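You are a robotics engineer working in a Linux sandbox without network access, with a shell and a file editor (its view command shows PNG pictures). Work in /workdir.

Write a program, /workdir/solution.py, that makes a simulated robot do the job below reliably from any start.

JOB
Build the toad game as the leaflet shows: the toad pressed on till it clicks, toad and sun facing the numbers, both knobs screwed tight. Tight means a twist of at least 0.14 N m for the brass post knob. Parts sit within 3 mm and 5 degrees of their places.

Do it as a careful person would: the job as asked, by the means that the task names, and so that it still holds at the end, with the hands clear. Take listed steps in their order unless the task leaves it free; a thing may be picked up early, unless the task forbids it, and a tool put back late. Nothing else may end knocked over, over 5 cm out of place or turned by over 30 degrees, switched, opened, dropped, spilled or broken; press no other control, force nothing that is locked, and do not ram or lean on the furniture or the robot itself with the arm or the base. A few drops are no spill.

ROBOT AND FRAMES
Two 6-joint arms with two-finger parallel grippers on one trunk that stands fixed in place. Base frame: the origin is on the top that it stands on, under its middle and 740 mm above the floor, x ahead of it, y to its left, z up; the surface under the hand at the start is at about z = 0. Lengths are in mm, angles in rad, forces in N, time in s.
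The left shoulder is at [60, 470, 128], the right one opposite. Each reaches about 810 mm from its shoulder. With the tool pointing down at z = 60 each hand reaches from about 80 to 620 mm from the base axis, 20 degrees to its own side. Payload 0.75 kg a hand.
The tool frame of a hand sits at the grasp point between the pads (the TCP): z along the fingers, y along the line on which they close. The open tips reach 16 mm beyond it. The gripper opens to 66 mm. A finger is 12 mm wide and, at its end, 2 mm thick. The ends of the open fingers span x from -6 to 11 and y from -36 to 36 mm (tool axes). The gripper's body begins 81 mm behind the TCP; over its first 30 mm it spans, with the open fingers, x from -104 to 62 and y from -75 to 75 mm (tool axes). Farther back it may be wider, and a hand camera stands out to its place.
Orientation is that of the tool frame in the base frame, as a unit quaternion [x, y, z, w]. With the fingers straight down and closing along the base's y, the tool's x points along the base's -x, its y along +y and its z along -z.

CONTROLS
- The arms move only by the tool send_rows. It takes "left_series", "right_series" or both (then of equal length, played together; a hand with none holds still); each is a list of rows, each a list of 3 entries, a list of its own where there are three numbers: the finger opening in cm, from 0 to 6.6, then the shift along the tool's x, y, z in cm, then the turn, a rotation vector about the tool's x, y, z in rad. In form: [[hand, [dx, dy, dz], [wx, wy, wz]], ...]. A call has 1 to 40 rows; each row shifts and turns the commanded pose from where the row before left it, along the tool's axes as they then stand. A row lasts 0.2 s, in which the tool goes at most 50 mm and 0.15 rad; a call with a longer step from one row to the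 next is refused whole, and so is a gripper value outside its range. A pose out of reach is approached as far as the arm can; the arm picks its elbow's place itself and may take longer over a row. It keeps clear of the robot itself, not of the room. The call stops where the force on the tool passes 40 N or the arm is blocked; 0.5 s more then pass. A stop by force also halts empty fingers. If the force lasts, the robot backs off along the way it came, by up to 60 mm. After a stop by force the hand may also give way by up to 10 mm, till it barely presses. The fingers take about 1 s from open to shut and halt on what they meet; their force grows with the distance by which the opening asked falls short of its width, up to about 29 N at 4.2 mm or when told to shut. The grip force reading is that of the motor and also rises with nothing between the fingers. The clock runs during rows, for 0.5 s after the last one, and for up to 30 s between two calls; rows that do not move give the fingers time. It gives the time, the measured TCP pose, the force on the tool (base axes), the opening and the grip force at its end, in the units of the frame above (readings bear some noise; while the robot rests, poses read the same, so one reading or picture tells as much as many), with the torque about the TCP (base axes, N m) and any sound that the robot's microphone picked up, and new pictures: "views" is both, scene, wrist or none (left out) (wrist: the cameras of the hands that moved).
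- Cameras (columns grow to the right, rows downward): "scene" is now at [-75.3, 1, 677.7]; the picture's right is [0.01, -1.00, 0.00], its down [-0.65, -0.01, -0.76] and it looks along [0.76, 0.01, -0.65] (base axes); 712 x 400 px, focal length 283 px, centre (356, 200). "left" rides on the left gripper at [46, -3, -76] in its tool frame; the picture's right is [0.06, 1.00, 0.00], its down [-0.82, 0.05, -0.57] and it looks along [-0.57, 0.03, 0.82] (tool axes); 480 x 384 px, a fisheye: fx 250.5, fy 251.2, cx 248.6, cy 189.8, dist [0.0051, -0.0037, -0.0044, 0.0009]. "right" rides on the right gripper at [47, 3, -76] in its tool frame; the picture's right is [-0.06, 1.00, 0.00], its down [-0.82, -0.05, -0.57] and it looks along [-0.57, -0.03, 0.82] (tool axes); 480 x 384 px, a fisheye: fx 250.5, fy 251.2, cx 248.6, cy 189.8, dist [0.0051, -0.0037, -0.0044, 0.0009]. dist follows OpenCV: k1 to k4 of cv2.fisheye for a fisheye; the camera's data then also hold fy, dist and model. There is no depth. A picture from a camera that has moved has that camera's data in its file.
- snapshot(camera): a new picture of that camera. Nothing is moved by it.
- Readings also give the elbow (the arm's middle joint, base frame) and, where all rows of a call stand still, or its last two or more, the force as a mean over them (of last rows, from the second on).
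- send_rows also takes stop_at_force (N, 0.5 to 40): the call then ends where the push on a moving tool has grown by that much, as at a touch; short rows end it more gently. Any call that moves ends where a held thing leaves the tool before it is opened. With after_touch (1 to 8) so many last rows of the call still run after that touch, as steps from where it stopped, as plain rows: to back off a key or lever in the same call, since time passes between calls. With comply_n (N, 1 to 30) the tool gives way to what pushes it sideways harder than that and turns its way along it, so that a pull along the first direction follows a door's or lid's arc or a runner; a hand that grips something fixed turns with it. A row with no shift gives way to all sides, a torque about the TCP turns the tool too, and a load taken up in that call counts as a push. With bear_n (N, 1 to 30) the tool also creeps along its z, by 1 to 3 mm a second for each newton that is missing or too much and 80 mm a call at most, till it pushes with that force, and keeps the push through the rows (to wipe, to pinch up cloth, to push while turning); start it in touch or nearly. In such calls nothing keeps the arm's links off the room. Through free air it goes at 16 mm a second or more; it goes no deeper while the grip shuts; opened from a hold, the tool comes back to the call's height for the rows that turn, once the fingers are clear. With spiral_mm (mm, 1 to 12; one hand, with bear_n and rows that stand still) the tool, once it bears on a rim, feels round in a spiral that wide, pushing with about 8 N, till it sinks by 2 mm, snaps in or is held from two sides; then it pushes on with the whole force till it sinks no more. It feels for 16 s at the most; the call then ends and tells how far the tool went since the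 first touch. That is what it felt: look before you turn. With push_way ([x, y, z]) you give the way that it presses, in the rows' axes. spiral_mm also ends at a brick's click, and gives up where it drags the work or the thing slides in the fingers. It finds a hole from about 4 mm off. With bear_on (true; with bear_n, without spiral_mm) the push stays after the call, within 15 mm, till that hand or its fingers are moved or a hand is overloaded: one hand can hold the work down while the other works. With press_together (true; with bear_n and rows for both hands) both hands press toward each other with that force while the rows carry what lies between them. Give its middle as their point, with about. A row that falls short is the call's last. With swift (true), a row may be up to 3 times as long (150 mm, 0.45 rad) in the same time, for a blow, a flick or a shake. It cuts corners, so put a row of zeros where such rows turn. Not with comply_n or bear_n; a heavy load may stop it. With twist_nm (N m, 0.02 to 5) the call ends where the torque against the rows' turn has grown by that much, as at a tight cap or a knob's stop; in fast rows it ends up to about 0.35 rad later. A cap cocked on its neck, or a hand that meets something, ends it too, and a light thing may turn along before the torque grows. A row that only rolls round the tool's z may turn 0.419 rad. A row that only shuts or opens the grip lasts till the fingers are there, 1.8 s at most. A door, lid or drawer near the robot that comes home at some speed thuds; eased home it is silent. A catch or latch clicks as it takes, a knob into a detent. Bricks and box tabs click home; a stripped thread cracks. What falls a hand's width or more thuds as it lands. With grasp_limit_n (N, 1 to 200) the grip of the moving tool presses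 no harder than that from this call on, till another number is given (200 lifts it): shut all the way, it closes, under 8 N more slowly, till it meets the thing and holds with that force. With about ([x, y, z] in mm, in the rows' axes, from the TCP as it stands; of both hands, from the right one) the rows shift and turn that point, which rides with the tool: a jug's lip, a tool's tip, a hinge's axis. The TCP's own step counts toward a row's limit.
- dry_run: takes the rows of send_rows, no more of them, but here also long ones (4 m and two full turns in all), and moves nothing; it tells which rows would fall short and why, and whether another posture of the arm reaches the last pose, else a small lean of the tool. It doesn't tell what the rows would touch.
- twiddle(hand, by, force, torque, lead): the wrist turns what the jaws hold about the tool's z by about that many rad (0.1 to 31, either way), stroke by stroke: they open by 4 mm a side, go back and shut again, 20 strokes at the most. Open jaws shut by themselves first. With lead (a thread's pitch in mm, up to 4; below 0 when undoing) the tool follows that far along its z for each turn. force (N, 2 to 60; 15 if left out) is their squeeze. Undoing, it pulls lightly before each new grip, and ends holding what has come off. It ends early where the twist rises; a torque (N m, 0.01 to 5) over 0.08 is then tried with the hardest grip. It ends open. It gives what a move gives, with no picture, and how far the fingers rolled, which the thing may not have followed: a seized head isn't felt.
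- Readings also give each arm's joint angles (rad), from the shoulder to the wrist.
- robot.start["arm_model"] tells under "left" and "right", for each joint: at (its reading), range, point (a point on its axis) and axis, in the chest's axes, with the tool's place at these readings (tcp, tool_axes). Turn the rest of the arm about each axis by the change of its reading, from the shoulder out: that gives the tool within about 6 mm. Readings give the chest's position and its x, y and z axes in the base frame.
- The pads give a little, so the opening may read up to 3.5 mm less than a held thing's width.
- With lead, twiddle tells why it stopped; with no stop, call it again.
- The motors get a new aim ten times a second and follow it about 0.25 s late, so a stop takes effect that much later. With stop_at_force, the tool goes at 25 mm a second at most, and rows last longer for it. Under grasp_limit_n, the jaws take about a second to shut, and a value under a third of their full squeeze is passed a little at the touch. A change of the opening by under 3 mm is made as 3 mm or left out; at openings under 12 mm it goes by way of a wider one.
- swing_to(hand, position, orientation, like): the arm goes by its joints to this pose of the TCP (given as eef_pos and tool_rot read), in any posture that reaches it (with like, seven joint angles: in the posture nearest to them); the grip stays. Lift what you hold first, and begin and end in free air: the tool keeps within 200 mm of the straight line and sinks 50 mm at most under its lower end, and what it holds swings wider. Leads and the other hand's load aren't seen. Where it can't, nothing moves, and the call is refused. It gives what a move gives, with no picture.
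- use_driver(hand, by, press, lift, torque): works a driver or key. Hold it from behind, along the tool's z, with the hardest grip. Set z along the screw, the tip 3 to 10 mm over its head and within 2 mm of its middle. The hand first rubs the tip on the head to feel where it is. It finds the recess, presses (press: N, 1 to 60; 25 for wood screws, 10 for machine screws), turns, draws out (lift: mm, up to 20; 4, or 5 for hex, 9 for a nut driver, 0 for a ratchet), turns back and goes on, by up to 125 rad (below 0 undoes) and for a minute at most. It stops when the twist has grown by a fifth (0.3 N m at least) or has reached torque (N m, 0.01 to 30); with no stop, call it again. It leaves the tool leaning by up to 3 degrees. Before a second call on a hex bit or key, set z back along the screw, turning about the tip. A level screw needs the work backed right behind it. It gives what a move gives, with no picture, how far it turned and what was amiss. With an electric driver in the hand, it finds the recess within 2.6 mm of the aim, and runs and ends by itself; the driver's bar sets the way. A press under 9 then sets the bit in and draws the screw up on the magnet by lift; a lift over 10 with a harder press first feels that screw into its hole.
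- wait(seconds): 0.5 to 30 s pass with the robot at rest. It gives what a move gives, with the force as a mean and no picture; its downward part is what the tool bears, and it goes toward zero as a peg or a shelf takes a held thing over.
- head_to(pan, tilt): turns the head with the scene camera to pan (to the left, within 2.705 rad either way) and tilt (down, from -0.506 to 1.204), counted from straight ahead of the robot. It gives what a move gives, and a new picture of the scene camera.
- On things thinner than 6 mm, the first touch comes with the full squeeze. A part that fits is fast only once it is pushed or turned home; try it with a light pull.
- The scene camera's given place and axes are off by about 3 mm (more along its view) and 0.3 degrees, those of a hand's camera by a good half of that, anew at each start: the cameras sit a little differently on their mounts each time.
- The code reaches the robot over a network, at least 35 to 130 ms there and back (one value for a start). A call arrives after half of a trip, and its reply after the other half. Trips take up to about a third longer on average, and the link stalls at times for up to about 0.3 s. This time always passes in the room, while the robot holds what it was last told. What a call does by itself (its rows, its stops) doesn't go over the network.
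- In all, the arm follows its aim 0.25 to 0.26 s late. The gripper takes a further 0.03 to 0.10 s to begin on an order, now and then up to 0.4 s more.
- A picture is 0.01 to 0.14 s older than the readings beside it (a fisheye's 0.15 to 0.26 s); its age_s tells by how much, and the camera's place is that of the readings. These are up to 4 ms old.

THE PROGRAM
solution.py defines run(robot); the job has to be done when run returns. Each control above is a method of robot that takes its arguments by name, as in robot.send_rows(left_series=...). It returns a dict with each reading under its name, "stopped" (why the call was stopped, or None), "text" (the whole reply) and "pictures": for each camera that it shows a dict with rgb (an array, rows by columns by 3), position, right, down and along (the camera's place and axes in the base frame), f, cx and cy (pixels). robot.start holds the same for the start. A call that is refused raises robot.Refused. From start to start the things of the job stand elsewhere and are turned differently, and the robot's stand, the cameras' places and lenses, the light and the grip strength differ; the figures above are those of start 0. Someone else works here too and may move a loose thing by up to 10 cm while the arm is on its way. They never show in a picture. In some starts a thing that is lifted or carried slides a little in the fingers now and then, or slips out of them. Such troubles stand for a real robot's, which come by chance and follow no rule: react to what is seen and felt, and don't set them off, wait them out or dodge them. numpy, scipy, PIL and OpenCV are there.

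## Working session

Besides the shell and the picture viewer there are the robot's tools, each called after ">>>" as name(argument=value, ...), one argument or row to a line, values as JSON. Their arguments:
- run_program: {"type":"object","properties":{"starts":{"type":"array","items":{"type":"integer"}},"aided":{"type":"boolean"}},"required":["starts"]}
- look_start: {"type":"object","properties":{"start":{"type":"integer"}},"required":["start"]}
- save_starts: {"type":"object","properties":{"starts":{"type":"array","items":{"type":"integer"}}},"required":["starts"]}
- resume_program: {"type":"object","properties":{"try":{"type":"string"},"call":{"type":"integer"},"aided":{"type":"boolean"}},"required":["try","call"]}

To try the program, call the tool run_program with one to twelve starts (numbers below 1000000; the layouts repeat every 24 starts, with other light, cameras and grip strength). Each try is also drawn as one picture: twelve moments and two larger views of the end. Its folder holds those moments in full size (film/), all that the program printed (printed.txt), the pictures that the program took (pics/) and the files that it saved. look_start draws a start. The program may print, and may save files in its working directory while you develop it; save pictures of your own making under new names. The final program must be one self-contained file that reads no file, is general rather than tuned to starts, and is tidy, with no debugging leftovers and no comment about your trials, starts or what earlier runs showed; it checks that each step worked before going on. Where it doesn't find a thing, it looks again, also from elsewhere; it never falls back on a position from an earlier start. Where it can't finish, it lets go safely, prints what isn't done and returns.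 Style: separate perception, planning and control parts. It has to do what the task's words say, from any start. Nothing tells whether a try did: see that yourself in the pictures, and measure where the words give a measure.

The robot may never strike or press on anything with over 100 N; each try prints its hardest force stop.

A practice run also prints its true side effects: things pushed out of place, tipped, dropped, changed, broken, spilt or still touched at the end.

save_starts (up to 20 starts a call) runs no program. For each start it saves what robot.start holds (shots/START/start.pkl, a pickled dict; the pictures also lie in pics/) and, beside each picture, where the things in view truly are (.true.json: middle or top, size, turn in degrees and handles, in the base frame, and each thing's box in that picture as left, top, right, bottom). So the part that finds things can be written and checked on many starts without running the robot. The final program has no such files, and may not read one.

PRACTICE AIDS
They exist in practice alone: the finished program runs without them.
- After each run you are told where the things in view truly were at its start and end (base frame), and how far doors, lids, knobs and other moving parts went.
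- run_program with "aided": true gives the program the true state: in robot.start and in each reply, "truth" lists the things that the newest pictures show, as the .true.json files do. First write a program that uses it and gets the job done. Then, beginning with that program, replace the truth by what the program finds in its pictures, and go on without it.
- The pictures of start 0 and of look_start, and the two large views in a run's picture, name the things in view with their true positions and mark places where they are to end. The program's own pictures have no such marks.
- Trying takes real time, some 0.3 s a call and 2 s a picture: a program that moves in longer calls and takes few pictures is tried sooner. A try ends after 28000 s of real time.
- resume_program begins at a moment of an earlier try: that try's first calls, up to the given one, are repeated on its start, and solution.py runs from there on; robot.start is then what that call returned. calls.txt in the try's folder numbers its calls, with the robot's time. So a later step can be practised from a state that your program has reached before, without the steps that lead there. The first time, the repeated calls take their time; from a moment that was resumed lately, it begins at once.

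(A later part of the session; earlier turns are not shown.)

```bash
cd /workdir; cat tools/lg.sh; tools/lg.sh 044_start129 380 470 | cut -c1-220; cat tools/mm.py; cat src/b_models.py | sed -n 1,206p
```

```text
#!/bin/bash
# usage: lg.sh RUN from to
cut -c1-${4:-210} /workdir/runs/$1/log.txt | grep -v "CHECKP" | awk -F'[][ ]' -v a=$2 -v b=$3 '($2>=a && $2<=b)'
[381 634 804] in hand (0.89 -0.59 0.89 | 0.13 -0.12 -0.14)
[381 634 804] sight knob True [0.89 0.94] (293.7 277.9 24.6 | -0.2 -0.8 -0.8) 
[381 634 804] observed 2 x -1.4..-1.3 y 2.9..3.0 z 24.6..24.6 (0.28 0.01 -1.05 | 0.47 0.03 0.03) None
[383 638 809] settle miss left 2.5 [-2.3  0.5 -0.7] [-3.7  2.1 -1.1] q [0.69 0.07 2.22 0.02 0.85 1.73] dq [ 3. -3.  7.  2. -2. -1.] bias [ 6.  4.  1. -1. -3.  4.]
[384 640 811] lowered (0.65 0.93 -3.92 | 0.10 0.09 0.16) [-3.3  1.6 11.4]
[387 644 814] ===== build_in toad
[389 645 816] table [('cabinet', 0.94), ('deck tray', 0.94), ('leaflet', 0.72), ('board tray', 0.94)]
[389 645 819] ROUTE toad right rest 15.3 pad[ 0  0 14] lean40 w45 (432.5 0.0 66.0 | 0.0 0.0 90.0) None
[393 656 827] sight toad True [0.71 0.93] (642.4 -157.3 5.0 | -0.0 -0.0 88.2) 
[396 658 830] sight toad True [0.7  0.92] (642.0 -157.4 5.0 | -0.0 -0.0 87.9) 
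[400 664 834] fingers 0 [41.6]
[403 666 838] in hand (0.00 0.00 0.00 | 0.00 0.00 0.00)
[403 666 838] sight toad True [0.69 0.91] (639.8 -160.0 22.9 | 0.2 0.8 88.0) 
[403 666 840] ROUTE toad right rest 14.7 pad[ 1 -1 14] lean40 w42 (422.5 42.5 66.0 | 0.0 0.0 180.0) None
[407 683 860] in hand (0.00 0.00 0.00 | 0.00 0.00 0.00)
[407 683 860] sight toad True [0.7  0.94] (422.7 42.3 88.8 | -1.1 0.1 179.8) 
[411 692 874] in hand (0.00 0.00 0.00 | 0.00 0.00 0.00)
[411 692 874] sight toad True [0.7  0.94] (421.0 41.3 86.4 | 2.0 0.3 179.7) 
[411 692 874] observed 2 x 0.2..0.9 y 1.8..2.5 z 19.0..21.0 (-0.27 1.03 -0.13 | -0.72 -1.09 -0.26) [0.95 0.93]
[414 698 882] lowered (1.58 0.15 -2.38 | -0.42 0.23 -0.07) [ 0.8 -0.4  2.8]
[417 702 886] ROUTE toad left fit 6.2 pad[ 0  0 14] lean10 w45 (399.1 75.6 66.3 | -0.0 -0.0 93.1) None
[422 714 896] sight toad True [0.76 0.93] (422.3 44.2 66.2 | -0.0 -0.1 180.0) 
[423 716 897] settle miss left 2.7 [ 1.2 -1.   2.1] [ 1.  -0.9  5.1] q [ 0.82  0.64  1.    0.1   1.34 -0.56] dq [ -2.   2. -11.   5.   4.  -9.] bias [ 3.  3. -0. -0. -1. -0.]
[425 717 899] sight toad True [0.7  0.92] (423.2 45.0 66.3 | -0.0 -0.1 -179.7) 
[428 721 903] settle miss left 15.4 [ 2.3 -3.7 14.7] [ 1.4 -2.  13.6] q [ 0.83  0.65  1.03  0.11  1.28 -0.55] dq [ -2. -19. -12.  10.  -4.  -3.] bias [ 1. -3. -5.  5. -5. -5.]
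[428 721 903] PRINT Trouble: the hand did not get round the toad.
[433 726 907] table [('cabinet', 0.92), ('deck tray', 0.95), ('leaflet', 0.7), ('board tray', 0.92)]
[433 726 908] ROUTE toad left fit 6.1 pad[ 0  0 14] lean10 w45 (400.2 76.2 66.0 | -0.0 -0.0 93.6) None
[437 729 911] sight toad True [0.73 0.92] (423.7 44.4 66.2 | -0.0 -0.1 -178.8) 
[438 731 912] settle miss left 2.8 [1.4 0.9 2.2] [ 0.9 -0.2  6.3] q [ 0.82  0.64  1.02  0.1   1.33 -0.53] dq [-3. -5.  1. -1. -2. -0.] bias [ 1. -2. -2.  3. -6. -3.]
[440 732 914] sight toad True [0.71 0.91] (425.1 45.9 66.4 | -0.0 -0.1 -179.2) 
[443 737 918] settle miss left 15.1 [ 4.  -1.5 14.5] [-3.6  4.9 15.5] q [ 0.82  0.65  1.03  0.11  1.28 -0.53] dq [ -6. -20.  -9.   8.  -5.   1.] bias [-4. -7. -7.  8. -7. -3.]
[443 737 918] PRINT Trouble: the hand did not get round the toad.
[448 741 923] table [('cabinet', 0.92), ('deck tray', 0.94), ('leaflet', 0.7), ('board tray', 0.93)]
[448 741 923] ROUTE toad left fit 5.9 pad[ 0  0 14] lean10 w45 (400.6 76.6 66.0 | -0.0 -0.0 93.5) None
[452 744 926] sight toad True [0.77 0.91] (423.5 44.4 66.2 | -0.1 -0.1 -179.4) 
[455 748 929] sight toad True [0.71 0.91] (421.7 44.5 66.3 | 0.0 -0.1 -179.4) 
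[458 752 933] settle miss left 14.4 [ 3.7 -2.9 13.6] [-1.5  3.6 16.8] q [ 0.83  0.65  1.02  0.1   1.28 -0.54] dq [ -3. -14. -16.   5.  -2.   1.] bias [ -5. -13. -10.   9.  -6.  -4.]
[458 752 933] PRINT Trouble: the hand did not get round the toad.
[466 760 940] table [('cabinet', 0.94), ('deck tray', 0.94), ('leaflet', 0.71), ('board tray', 0.94)]
[466 760 940] ROUTE toad left fit 6.0 pad[ 0  0 14] lean10 w45 (399.9 76.3 66.0 | 0.0 -0.0 93.5) None
[470 763 943] sight toad True [0.75 0.93] (423.2 44.2 66.2 | 0.0 -0.1 -179.6) 
import sys,cv2,numpy as np
d=sys.argv[1]; cols=int(sys.argv[2]); sc=float(sys.argv[3]); ims=[cv2.resize(cv2.imread('/workdir/runs/%s/v%s.png'%(d,n)),None,fx=sc,fy=sc,interpolation=cv2.INTER_AREA) for n in sys.argv[4:]]
h=max(i.shape[0] for i in ims); w=max(i.shape[1] for i in ims); M=np.zeros((-(-len(ims)//cols)*h,cols*w,3),np.uint8)
for k,i in enumerate(ims): M[k//cols*h:k//cols*h+i.shape[0],k%cols*w:k%cols*w+i.shape[1]]=i
cv2.imwrite('/workdir/view/a.png',M)
# =============================================================================
# MODELS: each thing stands on z = 0 of its own frame; the game's front is -y
# =============================================================================
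SIGNS = (1, -1)
HALF_TURN = turn(EZ, math.pi)
FLOOR_Z, LEDGE_Z, WALL_Z, POST_Z, STUD_Z = 10.0, 58.0, 66.0, 106.0, 117.0
TRAY_Z, RIM_Z, DECK_REST_Z, WHEEL_HUB_Z = 5.0, 12.0, 23.0, 10.8
POSTS = [np.array([122.0 * a, 98.0 * b]) for a in SIGNS for b in SIGNS]
RACKS = {"sun board": (122,), "side board": (76, 30), "divider": (-16, -62)}


def cabinet_shape():
    def wood(xs, ys, zs, side=1):
        return box(np.multiply(xs, side), ys, zs, "wood")

    solids = [wood((-100, 100), (-78, 78), (0, FLOOR_Z)), wood((-134, 134), (86.2, 110), (0, WALL_Z)),
              wood((-110.2, 110.2), (78, 86.2), (0, LEDGE_Z)), wood((-110.2, 110.2), (-110, -78), (0, 30)),
              wood((-110.2, 110.2), (-110, -86.2), (LEDGE_Z, WALL_Z))]
    upper = (WALL_Z, POST_Z)
    for side in SIGNS:
        solids += [wood(*ranges, side) for ranges in (
            ((110.2, 134), (-110, 86.2), (0, WALL_Z)), ((100, 110.2), (-86.2, 78), (0, LEDGE_Z)),
            ((110.2, 118.5), (86.2, 95.6), upper), ((125.5, 134), (86.2, 94), upper),
            ((117, 134), (94, 110), upper), ((110.2, 117), (102.6, 110), upper),
            ((110.2, 118.5), (-94, -86.2), upper), ((125.5, 134), (-94, -86.2), upper), ((110.2, 134), (-110, -94), upper))]
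        for rib in ((26, 30.6), (39.6, 44)):
            solids += [wood(rib, (68.4, 78), (FLOOR_Z, 50), side), wood(rib, (-78, -68.4), (FLOOR_Z, 30), side)]
        solids.append(lathe([(2.8, POST_Z), (2.8, STUD_Z - 1.5), (1.8, STUD_Z - 0.5)], "brass", shift(124.6 * side, 101), sides=12))
    return Shape(solids, 2.5)


def deck_shape():
    peg = [(a * half, 30 + b * half, z) for a in SIGNS for b in SIGNS for half, z in ((7, 8), (7, 18.2), (5.7, 19.8))]
    solids = [box((-109, 109), (-85, 85), (0, 8), "green"), Solid(peg, "brass")]
    for side in SIGNS:
        solids += [lathe([(2.9, 8), (2.9, 15.8), (1.9, 17)], "brass", shift(x * side, -45), sides=12) for x in (44, 96)]
        xs = (21.5 * side, 25.5 * side)
        solids.append(box(xs, (-54, -36), (8, 23.2), "brass"))
        prong = ((3.1, 23.2), (9, 23.2), (9, 33.8), (5.9, 33.8), (3.1, 28.5))
        solids += [Solid([(x, y * half - 45, z) for x in xs for y, z in prong], "brass") for half in SIGNS]
    holes = [(70 * a, 45 * b, 15.8, 0, 8) for a in SIGNS for b in SIGNS] + [(0, -45, 17.7, 0, 8)]
    return Shape(solids, 2.0, holes)


def board_shape(length, heights, colour, dome=None, prints=()):
    """A board as it shows, which is a little less than its size, for its edges are rounded."""
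    solids, height = [box((-length / 2, length / 2), (-3, 3), heights, colour), *prints], heights[1]
    for angles in np.linspace(0, math.pi / 2, 13)[np.add.outer((0, 4, 8), range(5))] if dome else ():
        outline = [(side * dome[0] * math.cos(a), height + dome[1] * math.sin(a)) for a in angles for side in SIGNS]
        solids.append(prism(outline, (-3, 3), colour))
    return Shape(solids, 2.0, symmetries=() if prints else [HALF_TURN])


def toad_shape():
    def lump(radii, centre, pitch_deg=0, colour="brass"):
        return ellipsoid(radii, colour, shift(*centre) @ turn(EX, pitch_deg * DEG))

    solids = [lathe([(22.6, 0), (22.6, 15.7)], "brass", sides=32), lump((17.4, 21.6, 13.6), (0, 3.1, 28.9), -34),
              lump((15.6, 12.7, 5.8), (0, -15, 47.2), -29), lump((14.4, 9.1, 4.8), (0, -19.8, 33.9), 19),
              lump((12, 8.9, 4.9), (0, -17, 41.4), colour="dark")]
    for side in SIGNS:
        solids += [lump((5.9, 12.2, 6.4), (16.9 * side, 7, 19.9)), lump((4.5, 4.5, 10.4), (11.7 * side, -12.8, 22)),
                   lump((4.3, 3.9, 4.2), (9.7 * side, -10.7, 52.2))]
    return Shape(solids, 2.0)


def wheel_shape():
    hub = shift(z=WHEEL_HUB_Z)
    solids = [lathe([(2.2, -31), (2.2, 31)], "chrome", hub @ turn(EY, math.pi / 2), sides=12)]
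    solids += [box((-18.9, 18.9), (-13.9, 13.9), (-1.4, 1.4), "yellow", place=hub @ turn(EX, side * math.pi / 4)) for side in SIGNS]
    rolls = combos(hub, turns(EX, 90), inv(hub), turns(EZ, 180))
    return Shape(solids, 1.5, symmetries=rolls[1:], marks=[(24 * side, 0, WHEEL_HUB_Z) for side in SIGNS])


def bridge_shape():
    solids = [lathe([(7.35, 0), (7.35, 12.8)], "chrome", shift(26 * side), sides=16) for side in SIGNS]
    angles = np.linspace(0, math.pi, 17)
    for a, b in zip(angles, angles[1:]):
        outline = [((27.6 + k) * math.cos(t), 12.1 + (22.9 + k) * math.sin(t)) for t in (a, b) for k in (-1.6, 1.6)]
        solids.append(prism(outline, (-5.9, 5.9), "chrome"))
    return Shape(solids, 1.5, symmetries=[HALF_TURN])


def knob_shape():
    dome = [(12.6 * math.cos(a), 12.1 + 6.6 * math.sin(a)) for a in np.linspace(0, 1.35, 5)]
    solids = [lathe([(12.9, 2.5), (12.9, 12.1)], "brass"), lathe(dome, "brass"), lathe([(9.4, 0), (9.4, 2.5)], "brass")]
    return Shape(solids, 1.5, symmetries=turns(EZ, 15)[1:], marks=[(0, 0, 0), (0, 0, 9)])


def tray_shape(extras):
    def outline(inset):
        return [(a * 116 + (14 - inset) * math.cos(t), b * 136 + (14 - inset) * math.sin(t))
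                for k, (a, b) in enumerate(((1, 1), (-1, 1), (-1, -1), (1, -1))) for t in (k + np.linspace(0, 1, 3)) * math.pi / 2]

    outer, inner = outline(0), outline(3)
    solids = [Solid([(x, y, z) for x, y in inner for z in (0, TRAY_Z)], "grey", edges=False)]
    for k in range(len(outer)):
        solids.append(Solid([(*rim[j], z) for rim in (outer, inner) for j in (k - 1, k) for z in (0, RIM_Z)], "grey"))
    return Shape(solids + extras, 4.0)


def leaflet_shape():
    panel = shift(0, -92, 2) @ turn(EX, -29.6 * DEG)
    solids = [box((-210, 210), (-96, 96), (0, 1.5), "paper"), box((-210, 210), (-1, 1), (0, 302), "paper", place=panel)]
    for side in SIGNS:
        strut = [(126 * side + t, y, z) for t in SIGNS for y, z in ((-88, 1.5), (84, 1.5), (28, 208))]
        solids.append(Solid(apply(inv(panel), strut), "paper", panel))
    return Shape(solids, 6.0)


def finger_solids(opening):
    """Both fingers in the tool frame."""
    def inner(z):
        return 0.089 * (16 - z)

    ends = ((-1.6, 16, 1.85), (8.3, 16, 1.85), (22.8, -56, 26.5), (-26, -56, 16))
    blade = [(x, inner(z) + t, z) for x, z, thickness in ends for t in (0, thickness)]
    lobe = [(17.5 + x, inner(z - 51) + t, z - 51) for x, z in ring(9.3, 12) for t in (0, 18)]
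    root = [(x, y, z) for x in (-19, 18) for z in (-80, -58) for y in (inner(z), 25)]
    return [Solid(np.add(corners, (0, opening / 2, 0)) * (1, side, 1), "dark", edges=corners is blade)
            for corners in (blade, lobe, root) for side in SIGNS]


@functools.cache
def hand_shape(opening):
    body = [((-22, 28), (-72, 72), (-112, -80)), ((-30, 24), (-30, 30), (-225, -112)), ((-104, -30), (-23, 23), (-148, -104))]
    return Shape(finger_solids(opening) + [box(*ranges, "dark", edges=False) for ranges in body], 3.0)


SUN = lathe([(18.5, 3), (18.5, 3.05)], "yellow", shift(z=57.5) @ turn(EX, math.pi / 2))
LUGS = [box((54 * a, 66 * a), (y + 3.6 * b, y + 9.6 * b), (TRAY_Z, 19), "pale")
        for ys in RACKS.values() for y in ys for a in SIGNS for b in SIGNS]
BARS = [box((30 * side, 40 * side), (-25, 125), (TRAY_Z, DECK_REST_Z), "pale") for side in SIGNS]
SHAPES = {
    "cabinet": cabinet_shape(), "deck": deck_shape(), "toad": toad_shape(), "wheel": wheel_shape(),
    "bridge": bridge_shape(), "knob": knob_shape(), "leaflet": leaflet_shape(),
    "divider": board_shape(153.6, (0.6, 46), "pale"), "side board": board_shape(185, (1.5, 39.2), "red", (50, 14)),
    "sun board": board_shape(232, (0.7, 39.6), "cream", (72, 66), [SUN]),
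    "board tray": tray_shape(LUGS), "deck tray": tray_shape(BARS),
}
SHAPES["full board tray"] = tray_shape([Solid(solid.corners, solid.colour, shift(0, y, TRAY_Z)) for kind, ys in RACKS.items()
                                        for y in ys for solid in SHAPES[kind].solids if solid is not SUN])

# The leaflet's steps in their order: the part, what it goes on, its places there, and the heights over them at which it may catch.
Step = collections.namedtuple("Step", "kind base places lips")
STEPS = [
    Step("divider", "cabinet", [flat(35 * side, 0, math.pi / 2, FLOOR_Z) for side in SIGNS], (48, 20)),
    Step("deck", "cabinet", [shift(z=LEDGE_Z)], (48, 8)),
    Step("toad", "deck", [shift(0, 30, 8)], (12,)),
    Step("wheel", "deck", [shift(0, -45, 14.8)], (19,)),
    Step("bridge", "deck", [shift(70 * side, -45, 8) for side in SIGNS], (9,)),
    Step("sun board", "cabinet", [shift(0, 99.1, WALL_Z)], (40,)),
    Step("side board", "cabinet", [flat(122 * side, 0, math.pi / 2, WALL_Z) for side in SIGNS], (40,)),
    Step("knob", "cabinet", [shift(124.6 * side, 101, POST_Z) for side in SIGNS], (12,)),
]

UPPER_ARM_SHAPE = Shape([box((-24, 24), (-24, 24), (0, 300), "dark", edges=False), box((-30, 90), (-42, 42), (265, 335), "dark", edges=False)], 30)
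FOREARM_SHAPE = Shape([box((-half, half), (-half, half), zs, "dark", edges=False) for half, zs in ((38, (0, 80)), (24, (80, 190)), (38, (190, 330)))], 30)
OPEN, PAD = 66.0, np.array([3.0, 0.0, 8.0])
UPPER_ARM, FOREARM, HAND = (60.0, 0.0, 300.0), 300.0, 199.7
JOINT_AXES = (EZ, EY, EY, EZ, EY, EZ)
JOINT_LOW = np.array([-2.9, -1.7, 0.6, -2.9, 0.2, -2.92])
JOINT_HIGH = np.array([2.9, 1.15, 2.95, 2.9, 2.1, 2.92])
JOINT_WEIGHT = np.array([550.0, 500.0, 400.0, 200.0, 220.0, 110.0])


class Linkage:
    """The kinematics of one arm; all methods take stacks of joint vectors or poses too."""

    def __init__(self, shoulder):
        self.shoulder = np.asarray(shoulder, float)
        mirror = -np.sign(shoulder[1])
        self.signs = np.array([mirror, 1, 1, mirror, 1, mirror])
        self.lengths = [pose(position=p) for p in (shoulder, 0 * EZ, UPPER_ARM, FOREARM * EZ, 0 * EZ, 0 * EZ)]

    def frames(self, q):
        T, frames = np.eye(4), []
        for k, axis in enumerate(JOINT_AXES):
            T = T @ self.lengths[k] @ turn(axis, self.signs[k] * q[..., k])
            frames.append(T)
        return frames + [T @ shift(z=HAND)]

    def tool(self, q):
        return self.frames(q)[-1]

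    @staticmethod
    def outreach(q):
        """How far the wrist stands out from the shoulder's upright axis."""
        return UPPER_ARM[0] * np.cos(q[..., 1]) + UPPER_ARM[2] * np.sin(q[..., 1]) + FOREARM * np.sin(q[..., 1] + q[..., 2])

    def joints(self, T, limited=True):
        """The elbow-up joint angles for tool poses; nan where there are none."""
        R = T[..., :3, :3]
        wrist = T[..., :3, 3] - HAND * R[..., 2] - self.shoulder
        upper, knee = norm(UPPER_ARM), math.atan2(UPPER_ARM[0], UPPER_ARM[2])
        cosine = (np.sum(wrist ** 2, axis=-1) - upper ** 2 - FOREARM ** 2) / (2 * upper * FOREARM)
        bend = np.arccos(np.clip(cosine, -1, 1))
        heading = np.arctan2(wrist[..., 1], wrist[..., 0])
        lean = (np.arctan2(np.hypot(wrist[..., 0], wrist[..., 1]), wrist[..., 2])
                - np.arctan2(FOREARM * np.sin(bend), upper + FOREARM * np.cos(bend)))
        M = (turn(EY, -lean - bend) @ turn(EZ, -heading))[..., :3, :3] @ R
        q = self.signs * np.stack([heading, lean - knee, bend + knee, np.arctan2(M[..., 1, 2], M[..., 0, 2]),
                                   np.arccos(np.clip(M[..., 2, 2], -1, 1)), np.arctan2(M[..., 2, 1], -M[..., 2, 0])], axis=-1)
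        if limited:
            q[np.any((q < JOINT_LOW) | (q > JOINT_HIGH), axis=-1)] = np.nan
        return q
```

```bash
cd /workdir; python3 tools/mm.py 044_start129 3 1.2 422 425 437 440 452 455; ls runs/044_start129 | head -30; ls runs/044_start129/film
```

```text
c0.pkl
c156.pkl
c223.pkl
c332.pkl
c387.pkl
c46.pkl
c476.pkl
c78.pkl
calls.txt
film
film.png
log.txt
pics
printed.txt
solution.py
v003.pkl
v003.png
v007.pkl
v007.png
v011.pkl
v011.png
v014.pkl
v014.png
v017.pkl
v017.png
v020.pkl
v020.png
v024.pkl
v024.png
v028.pkl
00_0s.png
01_21s.png
02_82s.png
03_122s.png
04_201s.png
05_235s.png
06_314s.png
07_388s.png
08_457s.png
09_574s.png
10_726s.png
11_785s.png
```

View /workdir/view/a.png

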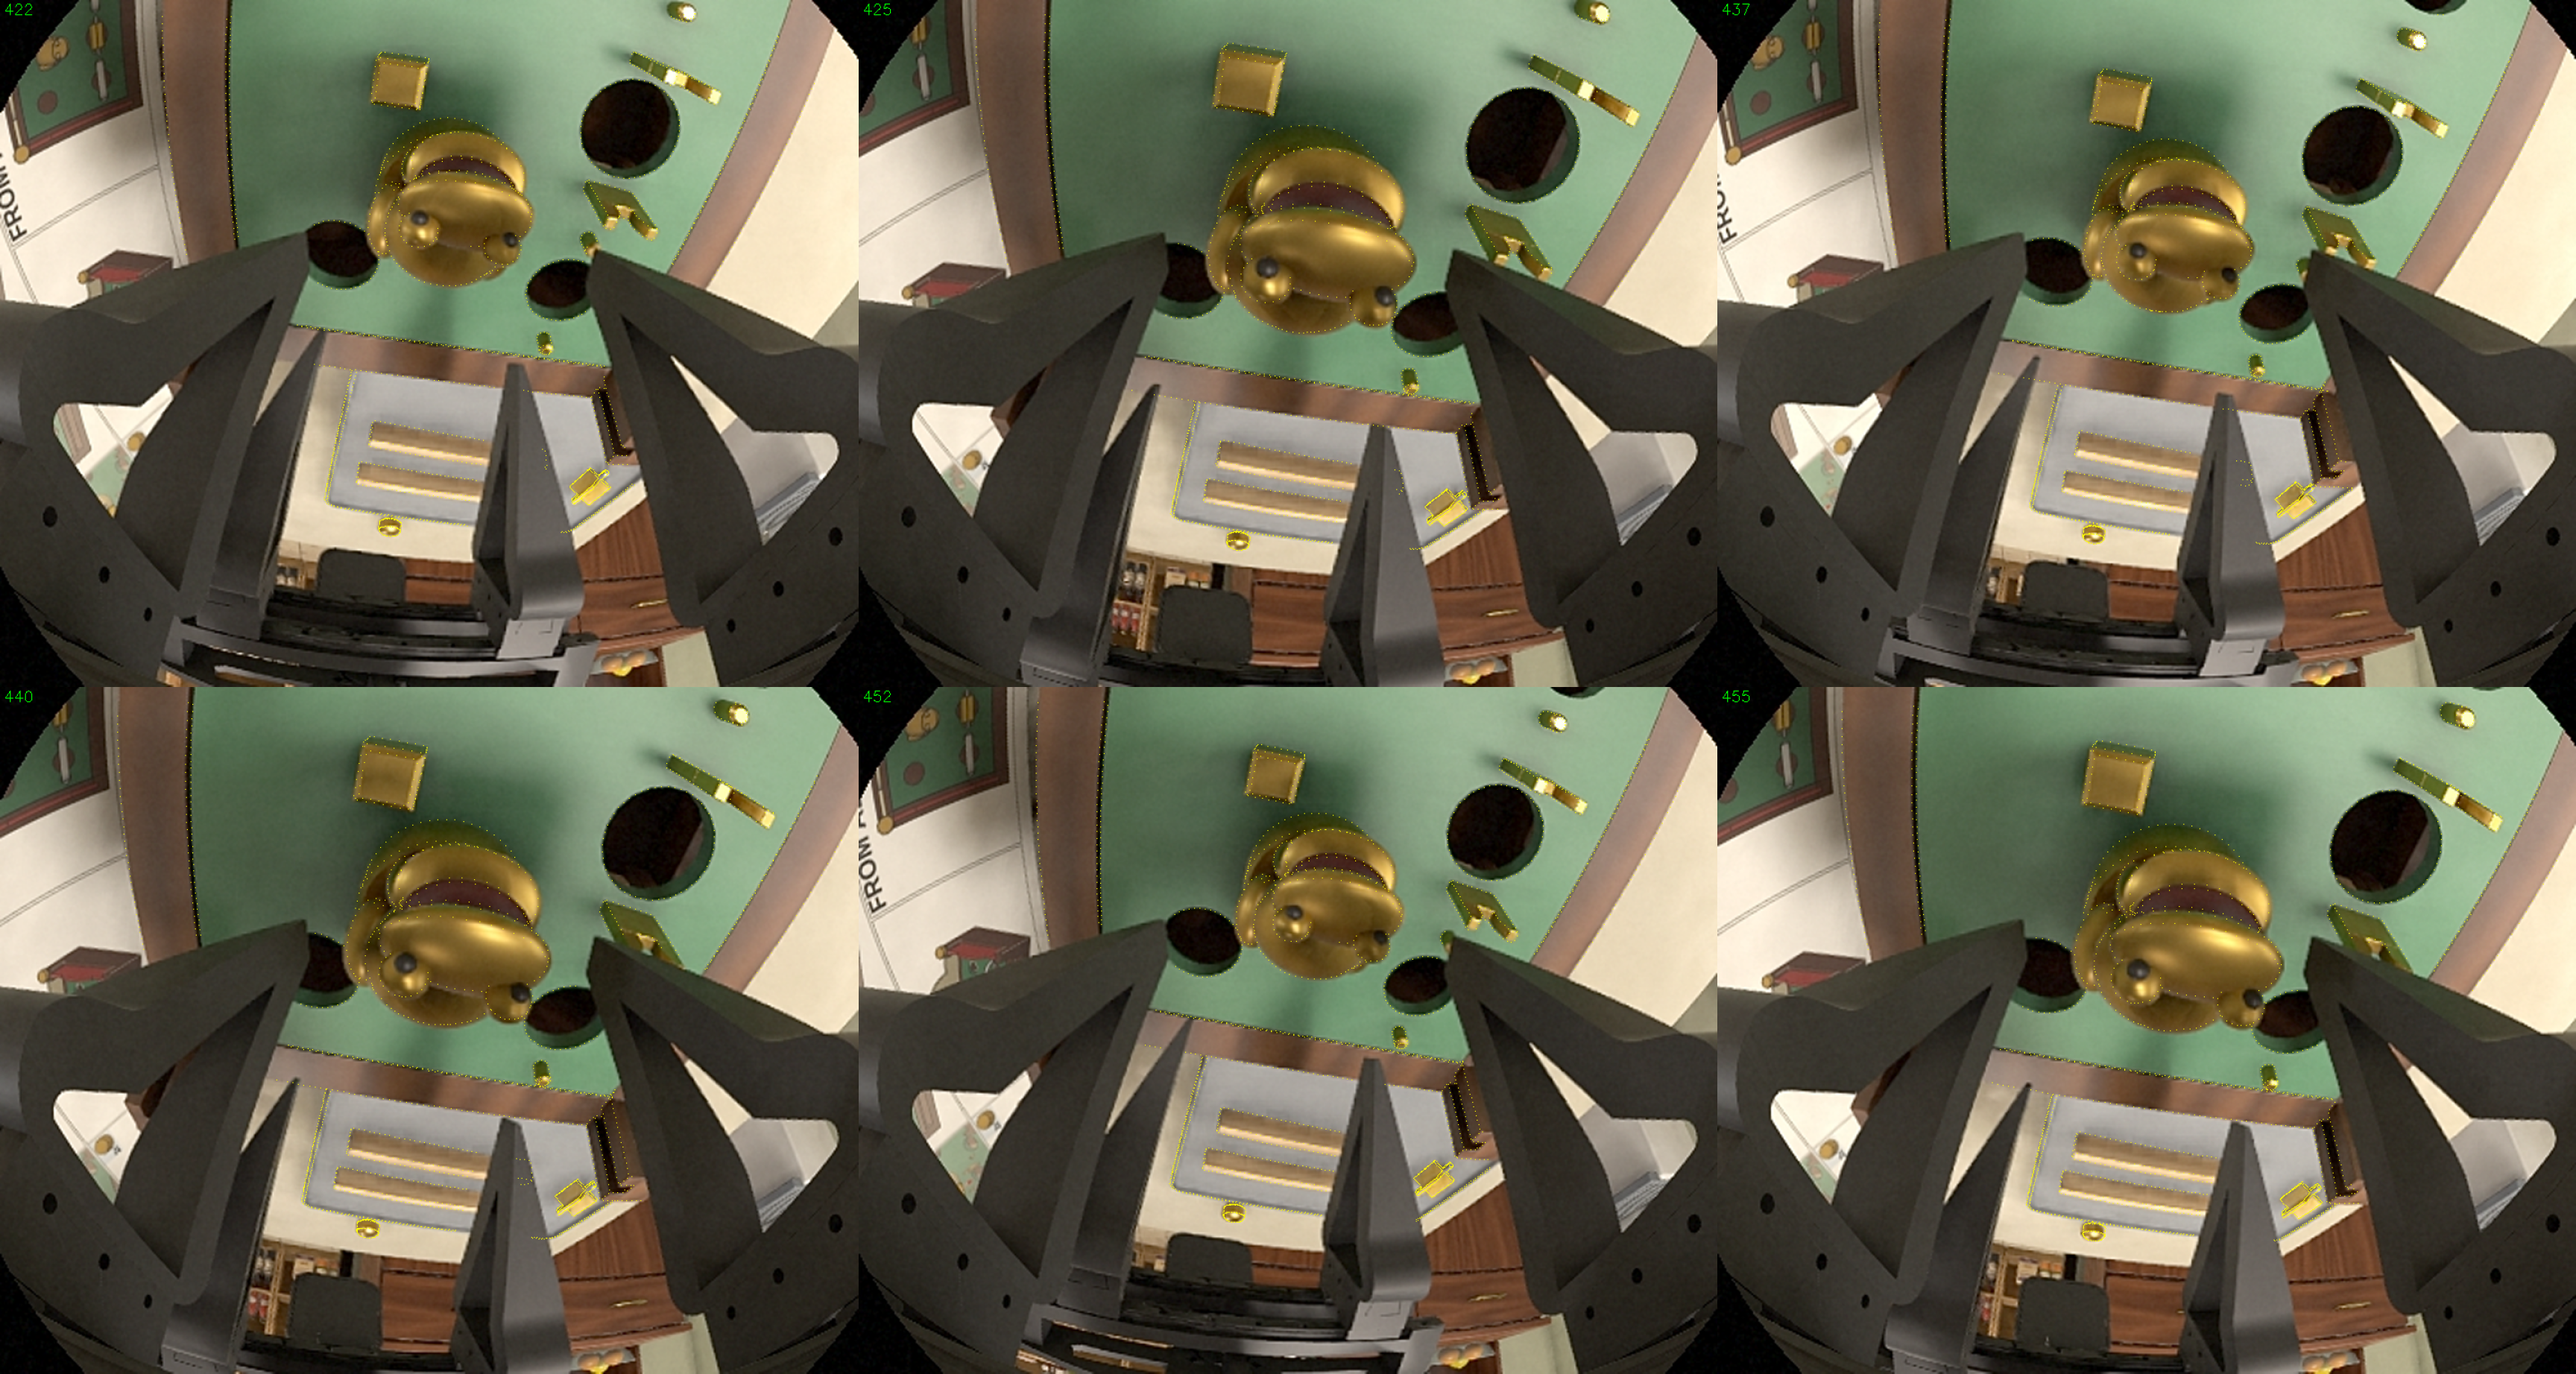

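```bash
cd /workdir; cat tools/mv.py | head -60; grep -n "^ *\(41[4-9]\|42[0-9]\)" runs/044_start129/calls.txt | cut -c1-200; cat tools/x_full.py; ls tools
```

```text
import glob
for _f in sorted(glob.glob('/workdir/src/*.py'))+['/workdir/tools/hook.py']: exec(compile(open(_f).read(),_f,'exec'))
def tool_of(st,h): return pose(Rotation.from_quat(st[h+'_tool_rot']).as_matrix(),st[h+'_eef_pos'])
def onplane(pic,T,px,axis,val):
    r=pic.rays(px)@T[:3,:3].T; t=(val-T[axis,3])/r[...,axis]; return T[:3,3]+t[...,None]*r
def gridded(pic,s=2,roi=None,gamma=0.5,step=20):
    x0,y0,w,h=roi or (0,0,pic.width,pic.height)
    im=(255*(pic.rgb[y0:y0+h,x0:x0+w,::-1]/255.)**gamma).astype(np.uint8); im=cv2.resize(im,None,fx=s,fy=s,interpolation=cv2.INTER_CUBIC)
    for x in range(-(-x0//step)*step,x0+w,step):
        cv2.putText(im,str(x),(int((x-x0+.5)*s)-10,10),0,0.33,(0,255,255),1)
        for y in range(-(-y0//step)*step,y0+h,step): cv2.circle(im,(int((x-x0+.5)*s),int((y-y0+.5)*s)),1,(0,0,255),-1)
    for y in range(-(-y0//step)*step,y0+h,step): cv2.putText(im,str(y),(0,int((y-y0+.5)*s)+4),0,0.33,(0,255,255),1)
    return im
def rectify(v,T,a,b,axes='xz',at=0.0,s=4,gamma=.7,step=10):
    A,B=np.meshgrid(np.arange(a[0],a[1],1/s),np.arange(b[1],b[0],-1/s)); Q=np.full(A.shape+(3,),float(at)); Q[...,'xyz'.index(axes[0])]=A; Q[...,'xyz'.index(axes[1])]=B
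    im=cv2.remap(v.picture.rgb[:,:,::-1].copy(),v.pixels(apply(T,Q)).astype(np.float32),None,cv2.INTER_CUBIC); im=(255*(im/255.)**gamma).astype(np.uint8)
    for x in range(int(np.ceil(a[0]/step))*step,a[1],step):
        for y in range(int(np.ceil(b[0]/step))*step,b[1],step): cv2.circle(im,(int((x-a[0])*s),int((b[1]-y)*s)),2 if x%(5*step)==0 and y%(5*step)==0 else 1,(255,0,0) if x==0 or y==0 else (0,255,0),-1)
    return im
def zoom(v,thing,size=110,s=3,gamma=.75,lines=True,items=None):
    u=v.pixels(thing.middle if hasattr(thing,'middle') else thing)
    return draw(v,s,gamma,(u[0]-size/2,u[1]-size/2,size,size),(items or [thing]) if lines else [])
def truth_poses(things):
    out=[]
    for t in things:
        k=KN.get(t['name']) or ('board tray' if t['centre'][1]>0 else 'deck tray'); sh=SHAPES[k]; c=t['centre']
        T=flat(c[0],c[1],t['yaw']*DEG,t['foot_top_z'][0])@shift(-sh.centre[0],-sh.centre[1])
        out.append((k,T,t['tilt']))
    return out
def layout(s):
    th={}
    for n in (s%24,s%24+24):
      for f in glob.glob(f'/workdir/shots/{n}/pics/000_*.true.json'):
        for t in json.load(open(f))['things']:
            if not any(k[0]==t['name'] and norm(np.subtract(k[1],t['centre']))<4 for k in th): th[(t['name'],tuple(t['centre']))]=t
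    out=truth_poses(th.values()); ks=[o[0] for o in out]; get=lambda k:[o[1] for o in out if o[0]==k][0]
    if 'board tray' not in ks: out.append(('board tray',get('sun board')@shift(0,-122,-5),0))
    if 'deck tray' not in ks: out.append(('deck tray',get('deck')@shift(0,-50,-23),0))
    if 'leaflet' not in ks: out.append(('leaflet',flat(200,0,90*DEG),0))
    return out
class Fake:
    Refused=Exception
    def __init__(s,n): s.start=pickle.load(open(f'/workdir/shots/{n}/start.pkl','rb'))
    def snapshot(s,camera): return s.start
def bundle(pairs,free,build,Pm,names,spreads,sd=2.0):
    from scipy.spatial import cKDTree
    col={l:6*k for k,l in enumerate(free)}; n=6*len(free); N=n+len(names); P0=dict(Pm)
    stiff=np.concatenate([np.r_[np.broadcast_to(mm,3),np.broadcast_to(dg,3)*DEG] for mm,dg in free.values()])**-2.0
    for sp in spreads:
        sh=build(Pm); Dp=[]
        for k in names:
            Q=dict(Pm); Q[k]+=0.01; s2=build(Q); d,j=cKDTree(s2.point).query(sh.point); dd=(s2.point[j]-sh.point)/0.01; dd[d>0.05]=0; Dp.append(dd)
        Dp=np.array(Dp); H=np.diag(np.r_[stiff,np.full(len(names),sd**-2)]); g=np.r_[stiff*np.concatenate([step_between(l.T,l.home) for l in free]),[(P0[k]-Pm[k])/sd**2 for k in names]]; ee=[]
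        for v,it,tag in pairs:
            if tag: it.shape=sh
        for v,it,tag in pairs:
            m=EdgeMatch(v,it)
            if not len(m.points): continue
            m.seek(math.ceil(2.5*sp)); miss,share,local=m.residuals(sp); cam=v.T
            pull=np.einsum('ni,nij->nj',m.normal,v.picture.slopes(local))@cam[:3,:3].T
414:414 698.3 s send_rows
415:415 699.1 s send_rows
416:416 700.1 s send_rows
417:417 701.9 s send_rows
418:418 702.8 s send_rows
419:419 711.6 s send_rows
420:420 712.8 s send_rows
421:421 713.8 s wait
422:422 713.9 s snapshot
423:423 715.6 s send_rows
424:424 716.6 s wait
425:425 716.7 s snapshot
426:426 718.9 s send_rows
427:427 720.1 s send_rows
428:428 721.2 s send_rows
429:429 722.0 s send_rows
verbose(); Job.ATTEMPTS=4
@guarded
def run(robot): finish(fresh(robot))
__pycache__
all.sh
build.py
crop.py
dev.py
ed.py
hook.py
kin.py
lg.sh
m1.py
m2.py
m3.py
m4.py
m5.py
m6.py
m7.py
m8.py
mm.py
mont.py
mv.py
old_geometry.py
old_vision.py
plot.py
sim.py
t1.py
t10.py
t11.py
t12.py
t13.py
t14.py
t15.py
t16.py
t17.py
t18.py
t19.py
t2.py
t20.py
t21.py
t22.py
t23.py
t24.py
t25.py
t26.py
t27.py
t28.py
t3.py
t30.py
t4.py
t5.py
t6.py
t7.py
t8.py
t9.py
tab.py
x_drag.py
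x_err.py
x_fit.py
x_fric.py
x_full.py
x_k2.py
x_k3.py
x_knob.py
x_lag.py
x_model.py
x_r.py
x_survey.py
x_wig.py
```

```bash
cd /workdir; cat tools/hook.py; cat tools/dev.py | head -150
```

```text
# ---- development hooks
import builtins,pickle,time,sys,io,os,glob,json,traceback
np.set_printoptions(suppress=True,precision=2,linewidth=200)
G=globals(); DEV=dict(robot=None,calls=0,t=0.0,t0=time.time(),n=0,truth={},log=None)
def log(*a):
    if DEV['log'] is None: DEV['log']=open('log.txt','a') if DEV['robot'] is not None else sys.stdout
    builtins.print('[%d %.0f %.0f]'%(DEV['calls'],DEV['t'],time.time()-DEV['t0']),*a,file=DEV['log'],flush=True)
class Pk(pickle.Pickler):
    def persistent_id(s,o):
        if isinstance(o,type) and G.get(o.__name__) is o and o.__module__==Scene.__module__: return ('g',o.__name__)
        if isinstance(o,Shape):
            for k,v in SHAPES.items():
                if v is o: return ('s',k)
            if o is UPPER_ARM_SHAPE: return ('g','UPPER_ARM_SHAPE')
            if o is FOREARM_SHAPE: return ('g','FOREARM_SHAPE')
            if len(o.solids)==9: return ('h',int(round(2*np.abs(o.solids[0].corners[:,1]).min())))
        if isinstance(o,Proxy): return ('r',)
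class Upk(pickle.Unpickler):
    def persistent_load(s,p):
        return G[p[1]] if p[0]=='g' else SHAPES[p[1]] if p[0]=='s' else hand_shape(p[1]) if p[0]=='h' else DEV['robot']
def _pic_get(s): d=dict(s.__dict__); d['_maps']={}; d.pop('tone'); return d
def _pic_set(s,d): s.__dict__.update(d); s.tone=cv2.GaussianBlur(np.sqrt(s.rgb.astype(np.float32)/255+0.02),(0,0),0.6)
Picture.__getstate__=_pic_get; Picture.__setstate__=_pic_set
def _view_get(s): d=dict(s.__dict__); d['blind']=(np.packbits(s.blind>0),s.blind.shape); return d
def _view_set(s,d): s.__dict__.update(d); s.blind=np.unpackbits(d['blind'][0])[:np.prod(d['blind'][1])].reshape(d['blind'][1])
View.__getstate__=_view_get; View.__setstate__=_view_set
def _arm_get(s): d=dict(s.__dict__); d['_blinds']={}; return d
Arm.__getstate__=_arm_get
def dump(name,o):
    with open(name+'.pkl','wb') as f: Pk(f).dump(o)
def load(name):
    with open(name if name.endswith('.pkl') else name+'.pkl','rb') as f: return Upk(f).load()
KN={'toad game cabinet':'cabinet','cream sun board':'sun board','red side board':'side board','pale divider':'divider','green deck':'deck','yellow paddle wheel':'wheel','chrome bridge':'bridge','brass toad':'toad','brass post knob':'knob','toad game leaflet':'leaflet'}
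class Proxy:
    def __init__(s,r): s._r=r; s.start=r.start; s.Refused=r.Refused; DEV['robot']=s; s.last=r.start
    def __getattr__(s,name):
        f=getattr(s._r,name)
        def call(**k):
            DEV['calls']+=1
            r=f(**k); s.last=r
            if 't' in r: DEV['t']=r['t']
            if r.get('truth'): DEV['truth']=r['truth']
            if r.get('stopped') or name in('twiddle',) or any(w in r.get('text','').lower() for w in('heard',)): log('REPLY',name,r.get('stopped'),'|',[l for l in r['text'].split('\n') if not l.startswith(('left_','right_','chest','head','t:'))])
            return r
        return call
def draw(view,s=2,gamma=0.75,roi=None,items=None,col=(0,255,255),blind=False):
    im=(255*(view.picture.rgb[:,:,::-1]/255.)**gamma).astype(np.uint8)
    if blind: im[view.blind>0,2]+=40
    im=cv2.resize(im,None,fx=s,fy=s,interpolation=cv2.INTER_CUBIC)
    for it in items if items is not None else [i for i in view.items if isinstance(i,Thing)]:
        idx,_=view.edges(it); u=np.round((view.pixels(apply(it.T,it.shape.point[idx]))+0.5)*s-0.5).astype(int)
        u=u[(u[:,0]>=0)&(u[:,1]>=0)&(u[:,0]<im.shape[1]-1)&(u[:,1]<im.shape[0]-1)]
        for dx in range(1+(s>3)):
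            for dy in range(1+(s>3)): im[u[:,1]+dy,u[:,0]+dx]=col
    if roi is not None:
        x,y,w,h=[int(v) for v in roi]; o=np.zeros((h*s,w*s,3),np.uint8); x=max(x,0);y=max(y,0); c=im[y*s:(y+h)*s,x*s:(x+w)*s]; o[:c.shape[0],:c.shape[1]]=c; im=o
    return im
def montage(ims,cols,f='/workdir/view/a.png',labels=None):
    h=max(i.shape[0] for i in ims); w=max(i.shape[1] for i in ims); rows=(len(ims)+cols-1)//cols
    M=np.zeros((rows*h,cols*w,3),np.uint8)
    for k,i in enumerate(ims):
        M[k//cols*h:k//cols*h+i.shape[0],k%cols*w:k%cols*w+i.shape[1]]=i
        if labels: cv2.putText(M,str(labels[k]),(k%cols*w+4,k//cols*h+14),cv2.FONT_HERSHEY_SIMPLEX,0.5,(0,255,0),1)
    cv2.imwrite(f,M)
def P(T): return '(%.1f %.1f %.1f | %.1f %.1f %.1f)'%(*T[:3,3],*Rotation.from_matrix(T[:3,:3]).as_euler('xyz',degrees=True))
def S(step): return '(%.2f %.2f %.2f | %.2f %.2f %.2f)'%(*step[:3],*(step[3:]/DEG))
def wrap_method(cls,name,after=None,before=None):
    f=cls.__dict__[name]; static=isinstance(f,staticmethod); f=f.__func__ if static else f
    def g(*a,**k):
        if before: before(*a,**k)
        r=f(*a,**k)
        if after: after(r,*a,**k)
        return r
    setattr(cls,name,staticmethod(g) if static else g)
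def true_of(thing):
    c=[t for t in DEV['truth'].get('things',[]) if KN.get(t['name'],'tray') in thing.kind] if isinstance(DEV['truth'],dict) else [t for t in DEV['truth'] if KN.get(t['name'],'tray') in thing.kind]
    return min(c,key=lambda t:norm(np.subtract(t['centre'],thing.middle))) if c else None
def resume(robot,path):
    robot=Proxy(robot); J=load('/workdir/runs/'+path); DEV['calls']=int(path.split('/c')[-1]); DEV['t']=robot.start['t']
    if not isinstance(J,Job):
        J.station.__dict__.setdefault('sounds',''); J=Job(J.station,J.planner); J.parts=J.scene.all(*[s.kind for s in STEPS]); J.site=J.scene.one('cabinet').T
    DEV['J']=J
    J.planner.__dict__.setdefault('random',np.random.default_rng(0))
    for a in J.station.arms:
        if 'bias' not in a.__dict__: a.__dict__.pop('lags',0); a.bias=np.zeros(6)
        a.__dict__.setdefault('tare',np.eye(4)); a.note(robot.start)
    return J
def fresh(robot):
    st=Station(Proxy(robot),Scene()); DEV['J']=Job(st,Planner(st.scene,st.arms)); return DEV['J']
def truth():
    t=DEV['truth']; return t.get('things',[]) if isinstance(t,dict) else t
def TR(*kinds):
    for th in DEV['J'].scene.all(*kinds):
        t=true_of(th)
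        if t: log('  true',th.kind,t['centre'],t['yaw'],t['tilt'],t['foot_top_z'],'believed',P(th.T),np.round(th.middle))
def mark(J): dump('c%d'%DEV['calls'],J); log('CHECKPOINT')
PICS=[]
def shot(v,label='',thing=None,size=None):
    im=draw(v,2,items=[i for i in v.items if isinstance(i,Thing) and i.kind!='leaflet']); cv2.putText(im,'%d %s'%(DEV['calls'],label),(4,16),0,0.55,(0,255,0),1); cv2.imwrite('v%03d.png'%DEV['calls'],im)
DEPTH={'divider':48,'deck':48,'toad':12,'wheel':10,'bridge':9,'sun board':40,'side board':40,'knob':12.5}

def MS(spot,th):
    d=spot.misses(th); return 'x %.1f..%.1f y %.1f..%.1f z %.1f..%.1f'%tuple(np.c_[d.min(0),d.max(0)].ravel())
def G2(g): return 'pad%s lean%.0f w%.0f'%(np.round(apply(g.pose,PAD)).astype(int),math.degrees(math.acos(np.clip(-g.pose[2,2],-1,1))),g.width)
CUR={}
def verbose():
    G['print']=lambda *a:(log('PRINT',*a),sys.stdout.write('[%d] '%DEV['calls']+' '.join(map(str,a))+'\n'))
    wrap_method(Router,'route',lambda r,s,*a:log('ROUTE',s.thing.kind,r.hold.arm.side,r.way,'%.1f'%r.cost,G2(r.hold.grasp),P(r.target),r.taker and G2(r.taker.grasp)))
    wrap_method(Fitter,'insert',before=lambda s,th,spot,lips:CUR.update(spot=spot),after=lambda r,s,th,spot,lips:log('INSERTED',th.kind,MS(spot,th)))
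    wrap_method(Fitter,'watch',before=lambda s,th,*a:CUR.update(pre=MS(CUR['spot'],th)),after=lambda r,s,th,*a:log('watch',CUR['pre'],'|',MS(CUR['spot'],th),np.round(s.scene.evidence(r[-2:],th),2)))
    wrap_method(Fitter,'observe',lambda r,s,th,spot,*a,**k:log('observed',len(r),MS(spot,th),S(step_between(shift(*PAD),th.carrier.link.T)),spot.base and np.round(s.scene.evidence(r,spot.base),2)))
    wrap_method(Fitter,'lower',lambda r,s,th,T,*a,**k:log('lowered',S(step_between(T,th.carrier.arm.T)),th.carrier.arm.force))
    wrap_method(Fitter,'check_sight',lambda r,s,th,views:(log('sight',th.kind,r,np.round(s.scene.evidence(views,th),2),P(th.T),MS(CUR['spot'],th) if CUR.get('seat') else ''),r or TR(th.kind)))
    wrap_method(Fitter,'check_seat',before=lambda *a:CUR.update(seat=1),after=lambda r,s,th,spot:(CUR.update(seat=0),TR(th.kind,'cabinet')))
    wrap_method(Scene,'find_in_hand',before=lambda s,th,v:CUR.update(ih=th.in_hand),after=lambda r,s,th,v:log('in hand',S(step_between(CUR['ih'],th.in_hand))))
    wrap_method(Scene,'search',lambda r,s,th,views,*a:log('search',th.kind,r,P(th.T),np.round(s.evidence(views,th),2)))
    wrap_method(Scene,'find_near',lambda r,s,th,view:log('find_near',th.kind,r,P(th.T),np.round(s.evidence([view],th),2)))
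    wrap_method(Planner,'next_pull',lambda r,s,goal:log('pull',len(r[0]),P(r[0][-1]),'goal',P(goal),'crowd %.0f'%s.crowding(r[0]).max(),[P(g) for g in r[1]]))
    wrap_method(Scout,'check_table',lambda r,s:log('table',[(t.kind,np.round(s.scene.evidence([VIEWS[-1][1]],t)[0],2).item()) for t in s.scene.all(*FURNITURE,'leaflet')]))
    wrap_method(Fastener,'stroke',lambda r,s,arm,k,spot,gently:(log('stroke',r,'%.1f'%spot.misses(k)[0,2],gently),TR('knob')))
    wrap_method(Fastener,'tighten',lambda r,s,arm:log('tighten',r,'%.2f'%arm.twist))
    wrap_method(Station,'settle',lambda r,s,arm,T,*a,**k:r>1.5*k.get('tolerance',.5) and log('settle miss',arm.side,'%.1f'%r,np.round(arm.T[:3,3]-T[:3,3],1),arm.force,'q',np.round(arm.posture,2),'dq',np.round(1e3*(arm.posture-arm.posture_for(T))),'bias',np.round(1e3*arm.bias)))
    wrap_method(Job,'survey',lambda r,s:TR(*SHAPES))
    wrap_method(Job,'persist',before=lambda s,action,*a:(log('=====',action.__name__,a and a[0].kind),action.__name__!='survey' and mark(s)))
    wrap_method(Station,'set_fingers',lambda r,s,arms,o:log('fingers',o,[a.opening for a in arms]) if o==0 else 0)
    def keep(r,s,*a): VIEWS.append((DEV['calls'],r)); flush(3)
    wrap_method(Station,'look',keep)
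VIEWS=[]
def flush(n=0):
    while len(VIEWS)>n:
        c,v=VIEWS.pop(0); dump('v%03d'%c,v); cv2.imwrite('v%03d.png'%c,LAST.pop(id(v)) if id(v) in LAST else v.picture.rgb[:,:,::-1])
LAST={}
def _rf(r,s,views,*a,**k):
    for c,v in VIEWS:
        if any(v is w for w in views):
            im=draw(v,2,items=[i for i in v.items if isinstance(i,Thing) and i.kind!='leaflet']); cv2.putText(im,str(c),(4,16),0,0.55,(0,255,0),1); LAST[id(v)]=im
wrap_method(Scene,'refine',_rf)
def guarded(f):
    def run(robot):
        try: f(robot)
        except Exception: log(traceback.format_exc()[-900:]); print('CRASH'); mark(DEV['J'])
        finally: flush()
    return run
def finish(J,skip=False):
    try:
        if not skip: J.build()
        else:
            for step in STEPS:
                if J.open_places[step.kind] and (step.kind!='toad' or not any(k.middle[1]>100 for k in J.scene.all('knob'))): J.take_step(step)
                while J.open_places[step.kind]: J.persist(J.build_in,step)
    except Trouble as e: print('Stopped',e)
    J.persist(J.clear_hands); print('open',{k:len(v) for k,v in J.open_places.items() if v},'calls',DEV['calls'],'t %.0f'%DEV['t'],'real %.0f'%(time.time()-DEV['t0']))
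def pin_all(sc):
    for st in STEPS[:7]:
        for t in sc.all(st.kind):
            if t.carrier is not None and getattr(t.carrier,'kind','')==st.base:
                b=sc.one(st.base); t.pin(Spot(b,b.T@min(st.places,key=lambda p:norm(p[:3,3]-t.link.T[:3,3]))))
import sys,pickle,time
from kin import *
np.set_printoptions(suppress=True,precision=2,linewidth=200)
def pose(r,h): return np.array(r[h+'_eef_pos']),Rot.from_quat(r[h+'_tool_rot']).as_matrix()
def rv(R): return Rot.from_matrix(R).as_rotvec()
def mat(v): return Rot.from_rotvec(v).as_matrix()
class Dev:
    def __init__(s,robot):
        s.r=robot; s.last=robot.start; s.log=[]; s.grip={'left':6.6,'right':6.6}
        s.cmd={h:pose(robot.start,h) for h in SH}
    def note(s,r):
        if 't' in r: s.last=r
        return r
    def swing(s,h,p,R):
        q=ik(h,np.array(p,float),R)
        if q is None: print('no ik',h,np.round(p)); return None
        try: r=s.r.swing_to(hand=h,position=list(map(float,p)),orientation=Rot.from_matrix(R).as_quat().tolist(),like=np.insert(q,2,0).tolist())
        except s.r.Refused as e: print('refused',e); return None
        s.cmd[h]=(np.array(p,float),R)
        return s.note(r)
    def snap(s,c,tag=''):
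        r=s.r.snapshot(camera=c); pic=r['pictures'][c]
        s.log.append(dict(cam=c,tag=tag,pic=pic,truth=r.get('truth'),state={k:v for k,v in s.last.items() if k not in('pictures','text','truth')}))
        return pic
    def rows(s,h,rows,**k):
        return s.note(s.r.send_rows(**{h+'_series':rows},**k))
    def save(s): pickle.dump(s.log,open('log.pkl','wb'))
    def view(s,h,cam,tg,tag='',zmin=130,pitch=-0.15,rolls=(0,20,-20,45,-45,70,-70,90,-90,120,-120,150,-150,180),tz=-0.2):
        for roll in np.radians(rolls):
            p,R=look_pose(h,np.array(cam,float),tg,roll,pitch)
            q=ik(h,p,R,0.08)
            if q is not None and p[2]>zmin and R[2,2]<tz:
                if s.swing(h,p,R): return s.snap(h,tag)
                return None
        print('none',h,cam)
    def goto(s,h,p,R,step=20.,astep=0.1,grip=None,**k):
        p0,R0=s.cmd[h]; p=np.array(p,float)
        if grip is not None: s.grip[h]=grip
        w=rv(R0.T@R); n=int(max(1,np.ceil(np.linalg.norm(p-p0)/step),np.ceil(np.linalg.norm(w)/astep)))
        rows=[[s.grip[h],((R0@mat(w*i/n)).T@(p-p0)/n/10).tolist(),(w/n).tolist()] for i in range(n)]
        for i in range(0,n,40): r=s.rows(h,rows[i:i+40],**k)
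        s.cmd[h]=(p,R)
        return r
    def hand(s,h,g,n=1,**k):
        s.grip[h]=g
        return s.rows(h,[[g,[0,0,0],[0,0,0]]]*n,**k)
    def show(s,tag,h):
        r=s.last; p,R=pose(r,h); print(tag,h,p,'err',p-s.cmd[h][0],np.degrees(rv(R@s.cmd[h][1].T)),'F',r[h+'_force'],'w',r[h+'_grip_width'],r[h+'_grip_force'],r['t'],r['stopped'])
```

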